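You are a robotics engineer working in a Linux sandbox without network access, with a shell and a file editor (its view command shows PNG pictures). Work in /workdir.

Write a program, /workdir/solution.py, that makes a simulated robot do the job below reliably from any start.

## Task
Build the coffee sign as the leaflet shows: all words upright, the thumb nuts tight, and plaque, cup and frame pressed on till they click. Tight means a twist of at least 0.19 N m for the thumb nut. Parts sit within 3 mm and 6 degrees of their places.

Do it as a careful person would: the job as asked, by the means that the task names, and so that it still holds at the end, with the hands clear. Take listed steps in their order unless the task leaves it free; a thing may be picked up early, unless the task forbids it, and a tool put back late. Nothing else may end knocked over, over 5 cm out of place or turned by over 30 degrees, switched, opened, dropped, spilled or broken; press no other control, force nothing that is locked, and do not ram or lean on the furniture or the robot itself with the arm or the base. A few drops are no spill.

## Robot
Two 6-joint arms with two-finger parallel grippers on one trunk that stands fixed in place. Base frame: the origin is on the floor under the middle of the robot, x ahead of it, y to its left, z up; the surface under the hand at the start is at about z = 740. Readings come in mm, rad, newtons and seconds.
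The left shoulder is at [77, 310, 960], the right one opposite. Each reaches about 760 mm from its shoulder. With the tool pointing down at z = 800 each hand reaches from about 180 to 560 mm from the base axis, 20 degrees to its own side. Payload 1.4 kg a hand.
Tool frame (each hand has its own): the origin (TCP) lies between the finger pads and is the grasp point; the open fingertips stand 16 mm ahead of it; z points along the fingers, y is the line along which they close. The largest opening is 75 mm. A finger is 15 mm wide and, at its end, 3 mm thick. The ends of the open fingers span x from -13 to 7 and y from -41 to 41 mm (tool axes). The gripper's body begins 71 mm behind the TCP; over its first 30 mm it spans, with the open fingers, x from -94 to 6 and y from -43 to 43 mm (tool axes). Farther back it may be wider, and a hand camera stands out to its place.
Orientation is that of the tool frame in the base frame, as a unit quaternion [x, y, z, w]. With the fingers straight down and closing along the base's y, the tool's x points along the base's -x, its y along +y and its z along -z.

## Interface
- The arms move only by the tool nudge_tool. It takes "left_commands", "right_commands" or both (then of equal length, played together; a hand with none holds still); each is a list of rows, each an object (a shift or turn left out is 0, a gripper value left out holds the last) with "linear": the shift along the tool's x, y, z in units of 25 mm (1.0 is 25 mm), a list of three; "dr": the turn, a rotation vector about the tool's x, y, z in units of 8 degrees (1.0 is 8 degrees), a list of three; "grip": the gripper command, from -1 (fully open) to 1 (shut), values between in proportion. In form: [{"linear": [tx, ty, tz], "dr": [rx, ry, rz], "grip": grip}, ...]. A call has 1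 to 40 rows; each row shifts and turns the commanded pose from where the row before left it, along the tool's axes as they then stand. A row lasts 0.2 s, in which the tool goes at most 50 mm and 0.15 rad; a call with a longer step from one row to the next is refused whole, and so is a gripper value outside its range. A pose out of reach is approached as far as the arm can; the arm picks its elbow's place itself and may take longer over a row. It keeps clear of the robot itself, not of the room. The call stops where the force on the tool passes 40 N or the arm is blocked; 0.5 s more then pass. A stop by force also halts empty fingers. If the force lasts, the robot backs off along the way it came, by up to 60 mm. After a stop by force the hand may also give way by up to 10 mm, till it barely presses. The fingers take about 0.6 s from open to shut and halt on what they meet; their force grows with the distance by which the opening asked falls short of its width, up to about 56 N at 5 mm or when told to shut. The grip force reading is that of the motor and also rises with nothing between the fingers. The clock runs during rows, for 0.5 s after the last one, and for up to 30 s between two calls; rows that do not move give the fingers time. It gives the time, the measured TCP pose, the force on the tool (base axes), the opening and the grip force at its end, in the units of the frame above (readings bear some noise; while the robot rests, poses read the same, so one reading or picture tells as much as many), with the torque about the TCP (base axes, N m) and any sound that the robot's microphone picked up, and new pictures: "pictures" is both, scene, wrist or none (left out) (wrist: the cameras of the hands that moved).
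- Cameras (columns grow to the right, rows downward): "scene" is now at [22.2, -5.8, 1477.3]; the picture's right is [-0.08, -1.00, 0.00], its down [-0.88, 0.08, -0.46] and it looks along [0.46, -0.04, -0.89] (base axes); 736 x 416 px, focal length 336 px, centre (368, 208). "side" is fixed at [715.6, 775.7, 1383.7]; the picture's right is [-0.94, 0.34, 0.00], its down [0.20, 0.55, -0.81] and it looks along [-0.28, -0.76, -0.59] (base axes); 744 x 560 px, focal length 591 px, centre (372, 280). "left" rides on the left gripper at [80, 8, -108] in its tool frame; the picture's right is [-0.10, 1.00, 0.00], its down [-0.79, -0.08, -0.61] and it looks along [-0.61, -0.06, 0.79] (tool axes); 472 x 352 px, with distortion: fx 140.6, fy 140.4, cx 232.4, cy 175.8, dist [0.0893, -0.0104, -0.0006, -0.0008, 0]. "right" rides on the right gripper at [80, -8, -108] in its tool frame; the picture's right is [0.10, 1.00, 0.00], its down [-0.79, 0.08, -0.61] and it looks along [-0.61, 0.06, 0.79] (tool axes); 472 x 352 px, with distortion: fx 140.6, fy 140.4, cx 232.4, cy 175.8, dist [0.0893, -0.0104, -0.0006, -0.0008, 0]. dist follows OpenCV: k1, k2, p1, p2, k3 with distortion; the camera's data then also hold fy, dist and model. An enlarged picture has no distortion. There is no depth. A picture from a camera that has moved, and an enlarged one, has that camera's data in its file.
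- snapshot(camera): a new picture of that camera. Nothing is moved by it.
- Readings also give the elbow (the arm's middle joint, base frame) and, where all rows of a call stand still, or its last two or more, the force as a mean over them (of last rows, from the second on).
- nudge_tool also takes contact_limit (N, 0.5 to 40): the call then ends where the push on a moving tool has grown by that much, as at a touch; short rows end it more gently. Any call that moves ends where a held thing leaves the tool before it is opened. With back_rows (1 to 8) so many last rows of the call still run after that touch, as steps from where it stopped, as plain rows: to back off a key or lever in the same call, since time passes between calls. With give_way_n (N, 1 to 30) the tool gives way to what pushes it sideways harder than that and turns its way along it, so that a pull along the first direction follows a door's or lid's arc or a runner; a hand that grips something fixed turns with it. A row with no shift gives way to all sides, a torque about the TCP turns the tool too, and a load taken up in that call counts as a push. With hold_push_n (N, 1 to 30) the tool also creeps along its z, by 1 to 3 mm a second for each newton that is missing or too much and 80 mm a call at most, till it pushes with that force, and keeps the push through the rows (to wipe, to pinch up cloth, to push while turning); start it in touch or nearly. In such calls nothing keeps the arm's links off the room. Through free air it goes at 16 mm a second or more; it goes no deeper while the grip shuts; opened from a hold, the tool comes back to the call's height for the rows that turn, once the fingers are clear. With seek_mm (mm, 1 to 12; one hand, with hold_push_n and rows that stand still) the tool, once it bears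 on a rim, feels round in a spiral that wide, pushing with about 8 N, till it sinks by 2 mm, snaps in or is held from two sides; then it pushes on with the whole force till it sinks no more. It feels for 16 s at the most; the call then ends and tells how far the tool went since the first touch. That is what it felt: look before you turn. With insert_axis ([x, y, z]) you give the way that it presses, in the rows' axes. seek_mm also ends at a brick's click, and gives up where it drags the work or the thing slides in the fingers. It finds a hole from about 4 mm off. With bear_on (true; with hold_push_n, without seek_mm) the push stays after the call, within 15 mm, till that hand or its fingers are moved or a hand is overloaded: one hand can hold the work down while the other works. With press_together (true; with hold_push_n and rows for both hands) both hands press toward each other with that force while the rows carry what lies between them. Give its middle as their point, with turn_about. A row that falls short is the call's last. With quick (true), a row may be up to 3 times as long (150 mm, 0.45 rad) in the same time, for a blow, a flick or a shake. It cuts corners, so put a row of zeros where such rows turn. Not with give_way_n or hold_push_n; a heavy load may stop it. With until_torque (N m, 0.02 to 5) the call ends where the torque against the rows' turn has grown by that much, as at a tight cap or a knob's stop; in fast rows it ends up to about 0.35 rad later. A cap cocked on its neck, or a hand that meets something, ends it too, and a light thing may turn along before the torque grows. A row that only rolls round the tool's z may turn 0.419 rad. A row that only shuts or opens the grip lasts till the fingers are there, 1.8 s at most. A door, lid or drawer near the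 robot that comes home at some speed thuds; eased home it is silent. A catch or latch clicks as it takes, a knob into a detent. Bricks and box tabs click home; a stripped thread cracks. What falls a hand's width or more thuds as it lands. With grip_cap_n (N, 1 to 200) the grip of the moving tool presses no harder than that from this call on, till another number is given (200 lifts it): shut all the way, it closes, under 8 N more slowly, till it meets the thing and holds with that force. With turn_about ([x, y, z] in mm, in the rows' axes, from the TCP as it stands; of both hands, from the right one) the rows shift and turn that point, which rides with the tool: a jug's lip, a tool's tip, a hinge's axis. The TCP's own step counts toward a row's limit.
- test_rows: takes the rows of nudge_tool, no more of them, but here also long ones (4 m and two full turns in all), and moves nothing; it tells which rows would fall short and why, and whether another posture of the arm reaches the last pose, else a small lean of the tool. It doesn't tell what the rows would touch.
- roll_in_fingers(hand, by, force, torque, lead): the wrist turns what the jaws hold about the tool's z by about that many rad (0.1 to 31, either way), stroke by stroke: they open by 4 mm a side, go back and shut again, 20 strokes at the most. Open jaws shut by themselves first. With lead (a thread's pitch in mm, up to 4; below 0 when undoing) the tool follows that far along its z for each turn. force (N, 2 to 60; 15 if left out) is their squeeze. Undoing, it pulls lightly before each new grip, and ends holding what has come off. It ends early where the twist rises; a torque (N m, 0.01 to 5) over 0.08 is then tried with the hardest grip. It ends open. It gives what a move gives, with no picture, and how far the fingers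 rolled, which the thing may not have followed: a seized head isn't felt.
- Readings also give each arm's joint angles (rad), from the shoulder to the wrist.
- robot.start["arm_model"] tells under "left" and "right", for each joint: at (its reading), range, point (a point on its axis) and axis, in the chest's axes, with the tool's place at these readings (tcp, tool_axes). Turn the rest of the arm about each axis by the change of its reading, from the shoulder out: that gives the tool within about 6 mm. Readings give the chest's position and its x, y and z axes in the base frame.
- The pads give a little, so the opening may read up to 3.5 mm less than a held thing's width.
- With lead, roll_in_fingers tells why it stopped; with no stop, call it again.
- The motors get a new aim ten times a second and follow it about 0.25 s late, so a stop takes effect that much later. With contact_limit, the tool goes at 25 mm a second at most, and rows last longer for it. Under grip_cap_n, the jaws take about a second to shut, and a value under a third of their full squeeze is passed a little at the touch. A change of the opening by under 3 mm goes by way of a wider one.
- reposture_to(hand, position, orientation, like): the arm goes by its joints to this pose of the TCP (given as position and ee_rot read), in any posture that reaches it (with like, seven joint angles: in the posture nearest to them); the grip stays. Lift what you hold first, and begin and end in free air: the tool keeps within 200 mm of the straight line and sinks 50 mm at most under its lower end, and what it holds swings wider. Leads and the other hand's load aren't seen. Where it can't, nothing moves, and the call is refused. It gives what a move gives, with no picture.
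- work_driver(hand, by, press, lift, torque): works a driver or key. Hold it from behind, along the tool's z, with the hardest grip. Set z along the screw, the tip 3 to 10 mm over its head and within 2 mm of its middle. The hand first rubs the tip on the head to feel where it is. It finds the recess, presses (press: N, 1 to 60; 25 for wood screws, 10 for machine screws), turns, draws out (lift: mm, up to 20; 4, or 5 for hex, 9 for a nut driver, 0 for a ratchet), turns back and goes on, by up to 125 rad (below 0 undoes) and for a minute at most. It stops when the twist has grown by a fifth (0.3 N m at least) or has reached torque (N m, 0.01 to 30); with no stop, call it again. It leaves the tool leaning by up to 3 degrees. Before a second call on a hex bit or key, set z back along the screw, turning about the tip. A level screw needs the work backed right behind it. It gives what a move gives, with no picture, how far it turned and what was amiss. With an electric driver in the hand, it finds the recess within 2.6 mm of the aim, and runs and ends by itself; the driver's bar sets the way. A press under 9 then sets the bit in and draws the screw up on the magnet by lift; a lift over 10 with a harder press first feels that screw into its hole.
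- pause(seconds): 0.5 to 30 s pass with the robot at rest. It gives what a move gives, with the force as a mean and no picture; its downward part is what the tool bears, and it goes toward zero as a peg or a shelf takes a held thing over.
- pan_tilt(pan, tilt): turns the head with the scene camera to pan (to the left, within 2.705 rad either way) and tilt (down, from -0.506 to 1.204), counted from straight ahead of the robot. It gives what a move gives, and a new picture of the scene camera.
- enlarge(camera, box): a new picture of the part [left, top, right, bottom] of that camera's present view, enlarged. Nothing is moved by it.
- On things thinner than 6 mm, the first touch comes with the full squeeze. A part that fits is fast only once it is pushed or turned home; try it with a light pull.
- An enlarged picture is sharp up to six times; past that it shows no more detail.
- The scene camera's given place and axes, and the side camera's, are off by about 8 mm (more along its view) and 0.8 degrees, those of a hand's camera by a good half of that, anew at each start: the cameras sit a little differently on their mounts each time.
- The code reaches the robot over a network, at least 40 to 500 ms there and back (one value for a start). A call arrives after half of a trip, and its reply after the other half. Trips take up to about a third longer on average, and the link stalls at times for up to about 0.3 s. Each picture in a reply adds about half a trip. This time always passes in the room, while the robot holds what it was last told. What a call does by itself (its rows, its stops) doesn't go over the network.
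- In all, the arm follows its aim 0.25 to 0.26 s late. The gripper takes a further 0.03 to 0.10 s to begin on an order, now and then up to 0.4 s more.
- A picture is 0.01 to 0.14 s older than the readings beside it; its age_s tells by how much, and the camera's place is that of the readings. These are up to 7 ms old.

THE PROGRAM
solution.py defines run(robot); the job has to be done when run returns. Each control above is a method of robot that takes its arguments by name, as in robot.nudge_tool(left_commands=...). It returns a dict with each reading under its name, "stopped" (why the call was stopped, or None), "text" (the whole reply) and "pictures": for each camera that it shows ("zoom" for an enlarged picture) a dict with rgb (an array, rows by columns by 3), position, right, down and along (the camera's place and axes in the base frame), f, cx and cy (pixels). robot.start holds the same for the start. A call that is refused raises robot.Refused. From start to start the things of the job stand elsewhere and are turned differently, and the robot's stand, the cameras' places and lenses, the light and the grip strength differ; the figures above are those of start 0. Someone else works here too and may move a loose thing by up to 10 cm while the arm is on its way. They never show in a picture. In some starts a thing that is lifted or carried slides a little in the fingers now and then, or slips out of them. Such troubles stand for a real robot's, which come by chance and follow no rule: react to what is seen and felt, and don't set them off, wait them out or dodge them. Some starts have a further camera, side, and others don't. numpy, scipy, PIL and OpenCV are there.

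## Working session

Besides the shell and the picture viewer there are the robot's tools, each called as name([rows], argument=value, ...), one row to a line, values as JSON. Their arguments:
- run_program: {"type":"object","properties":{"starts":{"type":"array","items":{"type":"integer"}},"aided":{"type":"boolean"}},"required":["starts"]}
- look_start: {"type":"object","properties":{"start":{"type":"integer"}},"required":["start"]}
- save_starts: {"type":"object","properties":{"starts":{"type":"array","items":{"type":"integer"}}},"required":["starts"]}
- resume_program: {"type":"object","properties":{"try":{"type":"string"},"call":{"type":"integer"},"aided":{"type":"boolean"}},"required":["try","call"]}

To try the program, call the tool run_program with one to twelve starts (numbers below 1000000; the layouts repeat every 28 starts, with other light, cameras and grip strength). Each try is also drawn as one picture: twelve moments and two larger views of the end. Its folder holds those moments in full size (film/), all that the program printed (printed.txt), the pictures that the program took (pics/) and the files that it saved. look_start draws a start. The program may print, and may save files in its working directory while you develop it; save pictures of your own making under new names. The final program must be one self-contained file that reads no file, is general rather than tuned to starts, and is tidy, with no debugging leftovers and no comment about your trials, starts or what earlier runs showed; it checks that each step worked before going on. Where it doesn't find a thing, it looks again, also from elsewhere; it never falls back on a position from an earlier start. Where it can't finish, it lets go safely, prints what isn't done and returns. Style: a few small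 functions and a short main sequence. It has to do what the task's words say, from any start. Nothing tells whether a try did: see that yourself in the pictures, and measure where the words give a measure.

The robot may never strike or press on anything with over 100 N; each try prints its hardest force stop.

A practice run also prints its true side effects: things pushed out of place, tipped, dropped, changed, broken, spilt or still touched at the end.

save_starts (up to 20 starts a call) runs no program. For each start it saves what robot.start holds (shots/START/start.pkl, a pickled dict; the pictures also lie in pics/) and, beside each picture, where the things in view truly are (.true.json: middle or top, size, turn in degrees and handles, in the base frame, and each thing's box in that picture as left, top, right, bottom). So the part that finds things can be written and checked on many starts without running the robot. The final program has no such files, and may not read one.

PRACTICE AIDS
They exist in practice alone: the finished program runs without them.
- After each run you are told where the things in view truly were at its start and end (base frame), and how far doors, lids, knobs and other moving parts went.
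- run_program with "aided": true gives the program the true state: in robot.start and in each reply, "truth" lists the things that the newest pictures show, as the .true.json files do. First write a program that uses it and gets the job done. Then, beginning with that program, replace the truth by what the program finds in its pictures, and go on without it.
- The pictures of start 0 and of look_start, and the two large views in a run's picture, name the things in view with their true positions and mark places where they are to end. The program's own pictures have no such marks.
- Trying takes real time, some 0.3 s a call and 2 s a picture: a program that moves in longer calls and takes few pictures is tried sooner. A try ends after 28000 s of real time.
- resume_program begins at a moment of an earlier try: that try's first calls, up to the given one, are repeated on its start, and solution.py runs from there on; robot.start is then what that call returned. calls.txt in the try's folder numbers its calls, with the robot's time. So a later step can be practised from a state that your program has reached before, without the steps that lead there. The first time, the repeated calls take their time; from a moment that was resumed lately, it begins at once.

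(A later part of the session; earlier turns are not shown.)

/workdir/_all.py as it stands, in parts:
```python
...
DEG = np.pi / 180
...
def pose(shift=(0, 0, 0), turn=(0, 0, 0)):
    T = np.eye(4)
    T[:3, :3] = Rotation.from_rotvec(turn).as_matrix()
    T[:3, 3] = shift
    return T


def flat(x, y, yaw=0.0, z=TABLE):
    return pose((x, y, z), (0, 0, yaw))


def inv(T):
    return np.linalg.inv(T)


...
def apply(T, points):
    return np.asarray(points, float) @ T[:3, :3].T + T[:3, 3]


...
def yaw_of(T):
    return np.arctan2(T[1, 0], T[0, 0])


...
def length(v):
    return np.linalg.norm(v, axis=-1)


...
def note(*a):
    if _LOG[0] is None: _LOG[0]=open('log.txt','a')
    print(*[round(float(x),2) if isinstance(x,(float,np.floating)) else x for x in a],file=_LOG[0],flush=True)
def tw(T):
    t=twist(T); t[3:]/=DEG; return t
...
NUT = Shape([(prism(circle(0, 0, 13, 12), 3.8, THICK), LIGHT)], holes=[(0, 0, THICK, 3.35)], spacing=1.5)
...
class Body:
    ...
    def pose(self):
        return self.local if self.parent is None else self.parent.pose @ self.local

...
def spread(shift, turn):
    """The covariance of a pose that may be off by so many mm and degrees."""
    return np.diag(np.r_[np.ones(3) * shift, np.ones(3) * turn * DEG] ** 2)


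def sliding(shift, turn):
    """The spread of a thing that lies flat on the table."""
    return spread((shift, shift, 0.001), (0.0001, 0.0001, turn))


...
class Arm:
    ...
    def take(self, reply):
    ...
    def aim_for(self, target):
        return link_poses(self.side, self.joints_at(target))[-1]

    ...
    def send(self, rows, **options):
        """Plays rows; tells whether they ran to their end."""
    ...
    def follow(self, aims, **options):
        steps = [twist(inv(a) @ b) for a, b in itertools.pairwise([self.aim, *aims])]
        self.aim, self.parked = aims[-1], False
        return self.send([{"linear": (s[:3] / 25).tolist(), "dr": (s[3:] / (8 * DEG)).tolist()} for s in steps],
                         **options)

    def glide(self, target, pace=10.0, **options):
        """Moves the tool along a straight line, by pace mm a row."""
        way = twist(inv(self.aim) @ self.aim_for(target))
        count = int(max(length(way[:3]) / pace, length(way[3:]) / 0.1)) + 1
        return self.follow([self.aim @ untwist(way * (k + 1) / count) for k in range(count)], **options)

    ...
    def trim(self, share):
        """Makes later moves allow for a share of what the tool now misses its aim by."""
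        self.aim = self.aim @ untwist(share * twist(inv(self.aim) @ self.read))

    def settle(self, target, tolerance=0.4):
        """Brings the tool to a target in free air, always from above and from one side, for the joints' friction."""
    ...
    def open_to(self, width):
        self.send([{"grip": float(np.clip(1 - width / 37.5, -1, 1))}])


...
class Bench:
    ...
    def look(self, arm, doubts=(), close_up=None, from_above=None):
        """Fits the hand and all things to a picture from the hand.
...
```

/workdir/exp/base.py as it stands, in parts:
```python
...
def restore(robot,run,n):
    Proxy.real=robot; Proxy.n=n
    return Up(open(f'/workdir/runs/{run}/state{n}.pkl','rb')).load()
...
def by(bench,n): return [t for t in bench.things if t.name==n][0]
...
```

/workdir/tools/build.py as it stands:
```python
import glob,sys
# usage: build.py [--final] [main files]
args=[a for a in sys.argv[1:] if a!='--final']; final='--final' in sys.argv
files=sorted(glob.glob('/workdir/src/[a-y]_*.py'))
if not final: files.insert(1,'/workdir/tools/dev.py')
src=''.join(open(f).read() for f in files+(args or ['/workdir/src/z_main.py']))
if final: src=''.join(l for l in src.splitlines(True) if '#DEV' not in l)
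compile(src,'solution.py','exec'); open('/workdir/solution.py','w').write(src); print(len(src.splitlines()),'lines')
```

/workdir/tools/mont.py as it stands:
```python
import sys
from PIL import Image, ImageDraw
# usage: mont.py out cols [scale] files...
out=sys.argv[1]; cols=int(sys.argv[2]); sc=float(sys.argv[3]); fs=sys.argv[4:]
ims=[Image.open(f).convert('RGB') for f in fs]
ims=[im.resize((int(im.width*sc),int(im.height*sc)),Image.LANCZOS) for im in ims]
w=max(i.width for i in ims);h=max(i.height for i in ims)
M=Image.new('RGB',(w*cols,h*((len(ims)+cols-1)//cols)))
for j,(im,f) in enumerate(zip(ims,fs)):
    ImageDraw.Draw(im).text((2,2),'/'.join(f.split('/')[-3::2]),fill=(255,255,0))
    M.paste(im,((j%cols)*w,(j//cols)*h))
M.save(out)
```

```bash
cd /workdir && cat > exp/m10.py <<'EOF'
def run(robot):
    bench=restore(robot,'017_start8',238)
    arm=bench.arms[0]; nut=by(bench,'nut0'); arm.take(robot.start)
    def tr(tag):
        r=robot.snapshot(camera='left'); t=r['truth']; t=t['things'] if isinstance(t,dict) else t
        note(tag,'hand',yaw_of(arm.read)/DEG,[(x['name'][-5:],x['yaw'],x['tilt'],x['foot_top_z']) for x in t if x['name']=='sign board' or (x['name'] in('thumb nut','letter tag') and x['centre'][2]>755)],float(arm.opening),arm.heard)
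    def turn(limit,step=4):
        C=pose(nut.pose[:3,3]); out=[]
        for k in range(8):
            arm.follow([arm.aim_for(C@flat(0,0,-step*(k+1)*DEG,0)@inv(C)@S[0])]); out.append(f"{yaw_of(arm.read)/DEG:.0f}/{arm.torque[2]:.2f}/{length(arm.torque[:2]):.2f}/{arm.force[2]:.0f}/{length(arm.force[:2]):.0f}")
            if arm.torque[2]>limit: break
        note(' '.join(out))
    S=[0]; arm.open_to(42); tr('start'); arm.glide(arm.tool.pose); z=arm.tool.pose[2,3]+1.5; T0=arm.tool.pose
    for limit in (.38,.38,.42,.42,.42,.5,.5):
        bench.look(arm,{nut:spread((.2,.2,1.5),(.5,.5,8)),bench.board:sliding(3,3)},close_up=apply(nut.pose,NUT.corners)); note(tw(nut.local),apply(inv(nut.pose)@arm.tool.pose,(1,0,16)))
        S[0]=flat(0,0,yaw_of(arm.tool.pose)-yaw_of(T0),0)@T0; S[0][2,3]=z; S[0][:2,3]+=nut.pose[:2,3]-apply(S[0],(1,0,11))[:2]; arm.settle(S[0],.8); arm.open_to(0); note(float(arm.opening))
        turn(limit); tr('turned'); arm.open_to(42); robot.pause(seconds=5)
EOF
python3 tools/build.py exp/base.py exp/m10.py
```

```text
1146 lines
```

resume_program(try="017_start8", call=238, aided=true)

```text
start 8: the program ran to its end; ended at 559 s after 77 calls; force stops 0; side effects: cs tag1 is still touched; picture: runs/020_start8/film.png
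truly, at the start (base frame, mm): sign board middle [444.0, 61.0, 758.0], turned -96.0 degrees; letter tag middle [540.0, 259.0, 745.0], turned -90.0 degrees; letter tag middle [320.0, 468.0, 745.0], turned -95.0 degrees; letter tag middle [596.0, 396.0, 745.0], turned -74.0 degrees; long frame rail middle [458.0, -124.0, 747.0], turned 175.0 degrees; short frame rail middle [480.0, -231.0, 747.0], turned -95.0 degrees; long frame rail middle [496.0, -186.0, 747.0], turned 3.0 degrees; short frame rail middle [550.0, -293.0, 747.0], turned 99.0 degrees; word plaque middle [274.0, 108.0, 747.0], turned -68.0 degrees; cup ornament middle [347.0, -326.0, 747.0], turned 63.0 degrees; thumb nut middle [296.0, 278.0, 747.0], turned 26.0 degrees; thumb nut middle [360.0, 340.0, 747.0], turned -103.0 degrees; thumb nut middle [506.0, 346.0, 747.0], turned 74.0 degrees; partition wall middle [331.0, -443.0, 783.0], turned -90.0 degrees; end wall middle [386.0, -443.0, 787.0], turned -90.0 degrees; leaflet middle [727.0, 116.0, 873.0], turned -87.0 degrees
truly, at the end (base frame, mm): sign board middle [454.0, 65.0, 758.0], turned -101.0 degrees; letter tag middle [540.0, 259.0, 745.0], turned -90.0 degrees; letter tag middle [487.0, 138.0, 759.0], turned -100.0 degrees; letter tag middle [596.0, 396.0, 745.0], turned -74.0 degrees; long frame rail middle [458.0, -124.0, 747.0], turned 175.0 degrees; short frame rail middle [480.0, -231.0, 747.0], turned -95.0 degrees; long frame rail middle [496.0, -186.0, 747.0], turned 3.0 degrees; short frame rail middle [550.0, -293.0, 747.0], turned 99.0 degrees; word plaque middle [274.0, 108.0, 747.0], turned -68.0 degrees; cup ornament middle [347.0, -326.0, 747.0], turned 63.0 degrees; thumb nut middle [525.0, 131.0, 772.0], turned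 -15.0 degrees; thumb nut middle [360.0, 340.0, 747.0], turned -103.0 degrees; leaflet middle [727.0, 116.0, 873.0], turned -87.0 degrees; partition wall middle [331.0, -443.0, 783.0], turned -90.0 degrees; porch railing middle [331.0, -557.0, 767.0], turned -90.0 degrees; model bed middle [281.0, -675.0, 758.0], turned -95.0 degrees
```

```bash
cd /workdir; tools/lg 020_start8 look | tr -d "'()"; python3 tools/mont.py /tmp/m.png 3 0.45 runs/019_start8/dbg/00[134]a.jpg runs/020_start8/dbg/00[137]b.jpg
```

```text
start hand -111.24 [board, -99.0, 0, [740.0, 777.0], r tag, -98.0, 0, [754.0, 765.0], b nut, 43.0, 0, [765.0, 779.0]] 41.8 
[-77.77 56.89 25.45 0.96 0.11 165.71] [1.76 2.36 1.68]
24.7
-114/0.14/0.25/3/4 -118/0.15/0.10/3/5 -121/0.26/0.21/2/1 -125/0.33/0.22/1/1 -128/0.42/0.23/1/1
turned hand -128.09 [board, -99.0, 0, [740.0, 777.0], r tag, -99.0, 0, [754.0, 765.0], b nut, 25.0, 0, [765.0, 779.0]] 24.7 
[-77.77 56.45 25.94 1.55 0.48 162.73] [0.83 2.26 1.36]
25.0
-132/0.41/0.14/3/4
turned hand -131.79 [board, -99.0, 0, [740.0, 777.0], r tag, -99.0, 0, [754.0, 765.0], b nut, 24.0, 0, [765.0, 779.0]] 25.0 
[-77.9 56.22 25.94 0.86 -0.51 156.58] [1.07 0.74 1.86]
24.5
-136/0.34/0.13/0/6 -139/0.50/0.10/2/2
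turned hand -138.51 [board, -100.0, 0, [740.0, 777.0], r tag, -100.0, 0, [754.0, 765.0], b nut, 19.0, 0, [765.0, 779.0]] 24.5 
[-77.68 56.38 25.99 0.85 -0.35 150.16] [0.31 1.66 1.33]
24.9
-143/0.47/0.18/4/3
turned hand -142.8 [board, -100.0, 0, [740.0, 777.0], r tag, -100.0, 0, [754.0, 765.0], b nut, 18.0, 0, [765.0, 779.0]] 24.9 
[-77.78 56.44 25.84 0.92 -0.39 148.61] [1.08 3.86 1.24]
24.6
-147/0.50/0.07/2/5
turned hand -146.77 [board, -100.0, 0, [740.0, 777.0], r tag, -100.0, 0, [754.0, 765.0], b nut, 18.0, 0, [765.0, 779.0]] 24.6 
[-77.81 56.45 25.76 0.77 -0.36 148.23] [1.49 0.94 0.53]
24.6
-151/0.44/0.15/2/4 -155/0.39/0.30/0/8 -160/0.26/0.14/4/5 -163/0.28/0.02/0/3 -166/0.53/0.05/4/5
turned hand -165.84 [board, -100.0, 0, [740.0, 777.0], r tag, -100.0, 0, [754.0, 765.0], b nut, 16.0, 0, [765.0, 779.0]] 23.6 
[-77.98 56.41 25.73 0.45 -0.58 146.64] [2.03 0.24 1.09]
24.0
-172/0.11/0.28/5/6 -176/0.13/0.16/2/9 179/0.15/0.21/1/8 176/0.12/0.23/3/6 172/0.18/0.20/4/6 168/0.14/0.28/1/1 164/0.14/0.17/1/4 160/0.15/0.27/3/6
turned hand 160.24 [board, -101.0, 0, [740.0, 777.0], r tag, -100.0, 0, [754.0, 765.0], b nut, -15.0, 0, [765.0, 779.0]] 24.0 
```

View /tmp/m.png

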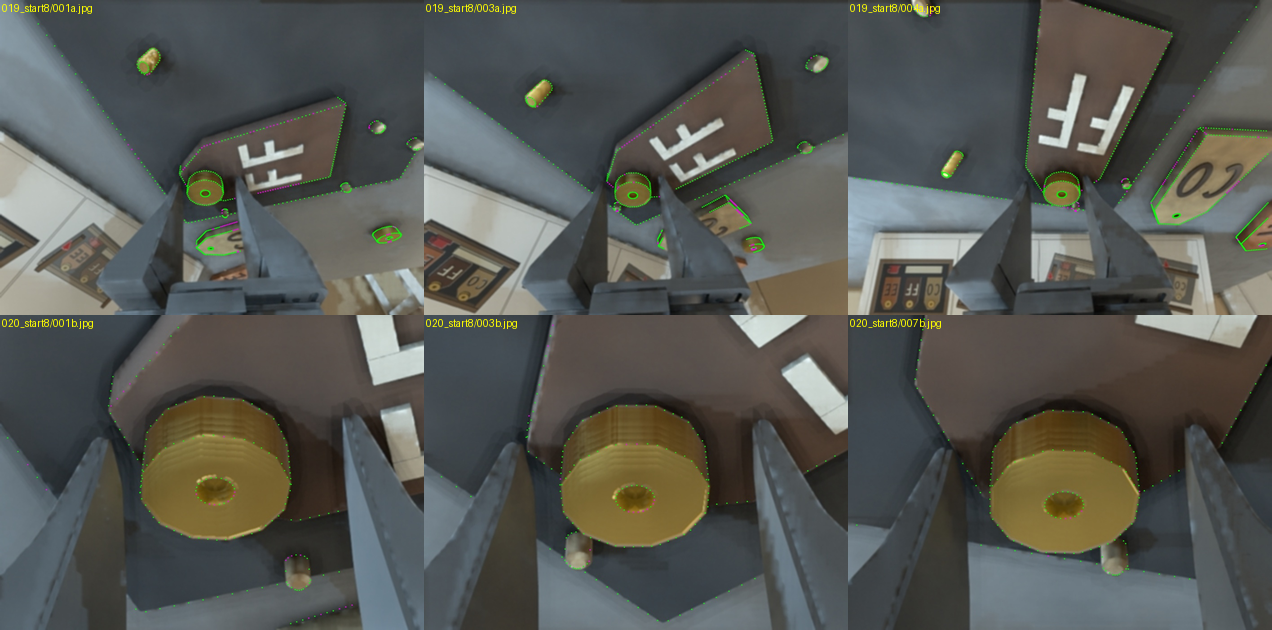

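```bash
cd /workdir && cat > exp/m10.py <<'EOF'
def run(robot):
    bench=restore(robot,'017_start8',238)
    arm=bench.arms[0]; nut=by(bench,'nut0'); arm.take(robot.start)
    def tr(tag):
        r=robot.snapshot(camera='left'); t=r['truth']; t=t['things'] if isinstance(t,dict) else t
        note(tag,[(x['name'][-3:],x['yaw'],x['foot_top_z']) for x in t if x['name']=='sign board' or (x['name'] in('thumb nut','letter tag') and x['centre'][2]>755)],float(arm.opening),arm.heard)
    def turn(limit,step,n):
        C=pose(nut.pose[:3,3]); out=[]
        for k in range(n):
            arm.follow([arm.aim_for(C@flat(0,0,-step*(k+j)*DEG,0)@inv(C)@S[0]) for j in (.5,1)]); arm.send([{}]*5); out.append(f"{arm.torque[2]:.2f}/{arm.force[2]:.0f}")
            if arm.torque[2]>limit: break
        note(' '.join(out))
    S=[0]; arm.open_to(42); tr('start'); arm.glide(arm.tool.pose); T0=arm.tool.pose; L=nut.local
    for dz,limit,step,n in ((4,.4,4,10),(4,.4,-6,10),(4,.4,6,14),(-3,.5,6,10),(4,.5,6,10),(4,.5,10,9),(4,.5,10,9),(4,.5,10,9),(4,.5,10,9)):
        S[0]=T0.copy()
        for k in range(2):
            S[0][:3,3]+=nut.pose[:3,3]+(0,0,dz if k else 4)-apply(S[0],(1,0,16)); arm.glide(S[0]); arm.settle(S[0],.8 if dz>0 or not k else 3)
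            if not k: bench.look(arm,{nut:spread((.2,.2,1.5),(.5,.5,8)),bench.board:sliding(3,3)}); note('== dz',dz,'step',step,'z',nut.local[2,3]); nut.local=L
        arm.open_to(0); turn(limit,step,n); tr('turned'); arm.open_to(42); arm.trim(1)
EOF
python3 tools/build.py exp/base.py exp/m10.py
```

```text
1148 lines
```

resume_program(try="017_start8", call=238, aided=true)

```text
start 8: the program ran to its end; ended at 733 s after 193 calls; force stops 0; side effects: none; picture: runs/021_start8/film.png
truly, at the start (base frame, mm): sign board middle [444.0, 61.0, 758.0], turned -96.0 degrees; letter tag middle [540.0, 259.0, 745.0], turned -90.0 degrees; letter tag middle [320.0, 468.0, 745.0], turned -95.0 degrees; letter tag middle [596.0, 396.0, 745.0], turned -74.0 degrees; long frame rail middle [458.0, -124.0, 747.0], turned 175.0 degrees; short frame rail middle [480.0, -231.0, 747.0], turned -95.0 degrees; long frame rail middle [496.0, -186.0, 747.0], turned 3.0 degrees; short frame rail middle [550.0, -293.0, 747.0], turned 99.0 degrees; word plaque middle [274.0, 108.0, 747.0], turned -68.0 degrees; cup ornament middle [347.0, -326.0, 747.0], turned 63.0 degrees; thumb nut middle [296.0, 278.0, 747.0], turned 26.0 degrees; thumb nut middle [360.0, 340.0, 747.0], turned -103.0 degrees; thumb nut middle [506.0, 346.0, 747.0], turned 74.0 degrees; partition wall middle [331.0, -443.0, 783.0], turned -90.0 degrees; end wall middle [386.0, -443.0, 787.0], turned -90.0 degrees; leaflet middle [727.0, 116.0, 873.0], turned -87.0 degrees
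truly, at the end (base frame, mm): sign board middle [440.0, 79.0, 758.0], turned -119.0 degrees; letter tag middle [540.0, 259.0, 745.0], turned -90.0 degrees; letter tag middle [494.0, 138.0, 759.0], turned -119.0 degrees; letter tag middle [596.0, 396.0, 745.0], turned -74.0 degrees; long frame rail middle [458.0, -124.0, 747.0], turned 175.0 degrees; short frame rail middle [480.0, -231.0, 747.0], turned -95.0 degrees; long frame rail middle [496.0, -186.0, 747.0], turned 3.0 degrees; short frame rail middle [550.0, -293.0, 747.0], turned 99.0 degrees; word plaque middle [273.0, 110.0, 747.0], turned -68.0 degrees; cup ornament middle [347.0, -326.0, 747.0], turned 63.0 degrees; thumb nut middle [528.0, 119.0, 772.0], turned -125.0 degrees; thumb nut middle [360.0, 340.0, 747.0], turned -103.0 degrees; thumb nut middle [506.0, 346.0, 747.0], turned 74.0 degrees; leaflet middle [727.0, 116.0, 873.0], turned -87.0 degrees; partition wall middle [331.0, -443.0, 783.0], turned -90.0 degrees; porch railing middle [331.0, -557.0, 767.0], turned -90.0 degrees
```

```bash
cd /workdir; tools/lg 021_start8 look | tr -d "'()"
```

```text
start [ard, -99.0, [740.0, 777.0], tag, -98.0, [754.0, 765.0], nut, 43.0, [765.0, 779.0]] 41.8 
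== dz 4 step 4 z 24.97
0.13/4 0.13/2 0.19/3 0.27/3 0.29/2 0.39/4 0.45/3
turned [ard, -99.0, [740.0, 777.0], tag, -99.0, [754.0, 765.0], nut, 18.0, [765.0, 779.0]] 24.3 
== dz 4 step -6 z 24.98
-0.29/4 -0.24/4 -0.17/3 -0.09/4 -0.03/2 -0.07/2 -0.03/4 -0.04/4 -0.04/4 -0.04/1
turned [ard, -99.0, [740.0, 777.0], tag, -99.0, [754.0, 765.0], nut, 48.0, [765.0, 779.0]] 24.6 
== dz 4 step 6 z 25.01
0.13/2 0.16/2 0.19/2 0.28/2 0.39/1 0.42/1
turned [ard, -100.0, [740.0, 777.0], tag, -100.0, [754.0, 765.0], nut, 15.0, [765.0, 779.0]] 24.6 
== dz -3 step 6 z 24.85
0.10/6 0.09/6 0.11/7 0.15/9 0.11/8 0.13/9 0.13/9 0.14/6 0.19/8 0.16/6
turned [ard, -100.0, [740.0, 777.0], tag, -100.0, [754.0, 765.0], nut, -43.0, [765.0, 779.0]] 24.6 
== dz 4 step 6 z 24.72
0.33/1 0.57/-0
turned [ard, -102.0, [740.0, 777.0], tag, -102.0, [754.0, 765.0], nut, -44.0, [765.0, 779.0]] 23.9 
== dz 4 step 10 z 24.82
0.47/2 0.47/0 0.57/1
turned [ard, -107.0, [740.0, 777.0], tag, -107.0, [754.0, 765.0], nut, -50.0, [765.0, 779.0]] 24.7 
 poor #7 [0.8716851942718539, 0.4972640188602086]
== dz 4 step 10 z 25.3
0.13/0 0.12/0 0.10/-0 0.12/-0 0.18/0 0.15/0 0.19/-1 0.43/-0 0.50/0
turned [ard, -117.0, [740.0, 777.0], tag, -116.0, [754.0, 765.0], nut, -123.0, [765.0, 779.0]] 23.7 
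 poor #9 [0.878251025099551, 0.21224883800724756]
== dz 4 step 10 z 25.99
0.19/4 0.60/2
turned [ard, -118.0, [740.0, 777.0], tag, -118.0, [754.0, 765.0], nut, -124.0, [765.0, 779.0]] 24.0 
== dz 4 step 10 z 25.86
0.20/1 0.57/2
turned [ard, -119.0, [740.0, 777.0], tag, -119.0, [754.0, 765.0], nut, -125.0, [765.0, 779.0]] 23.8 
```

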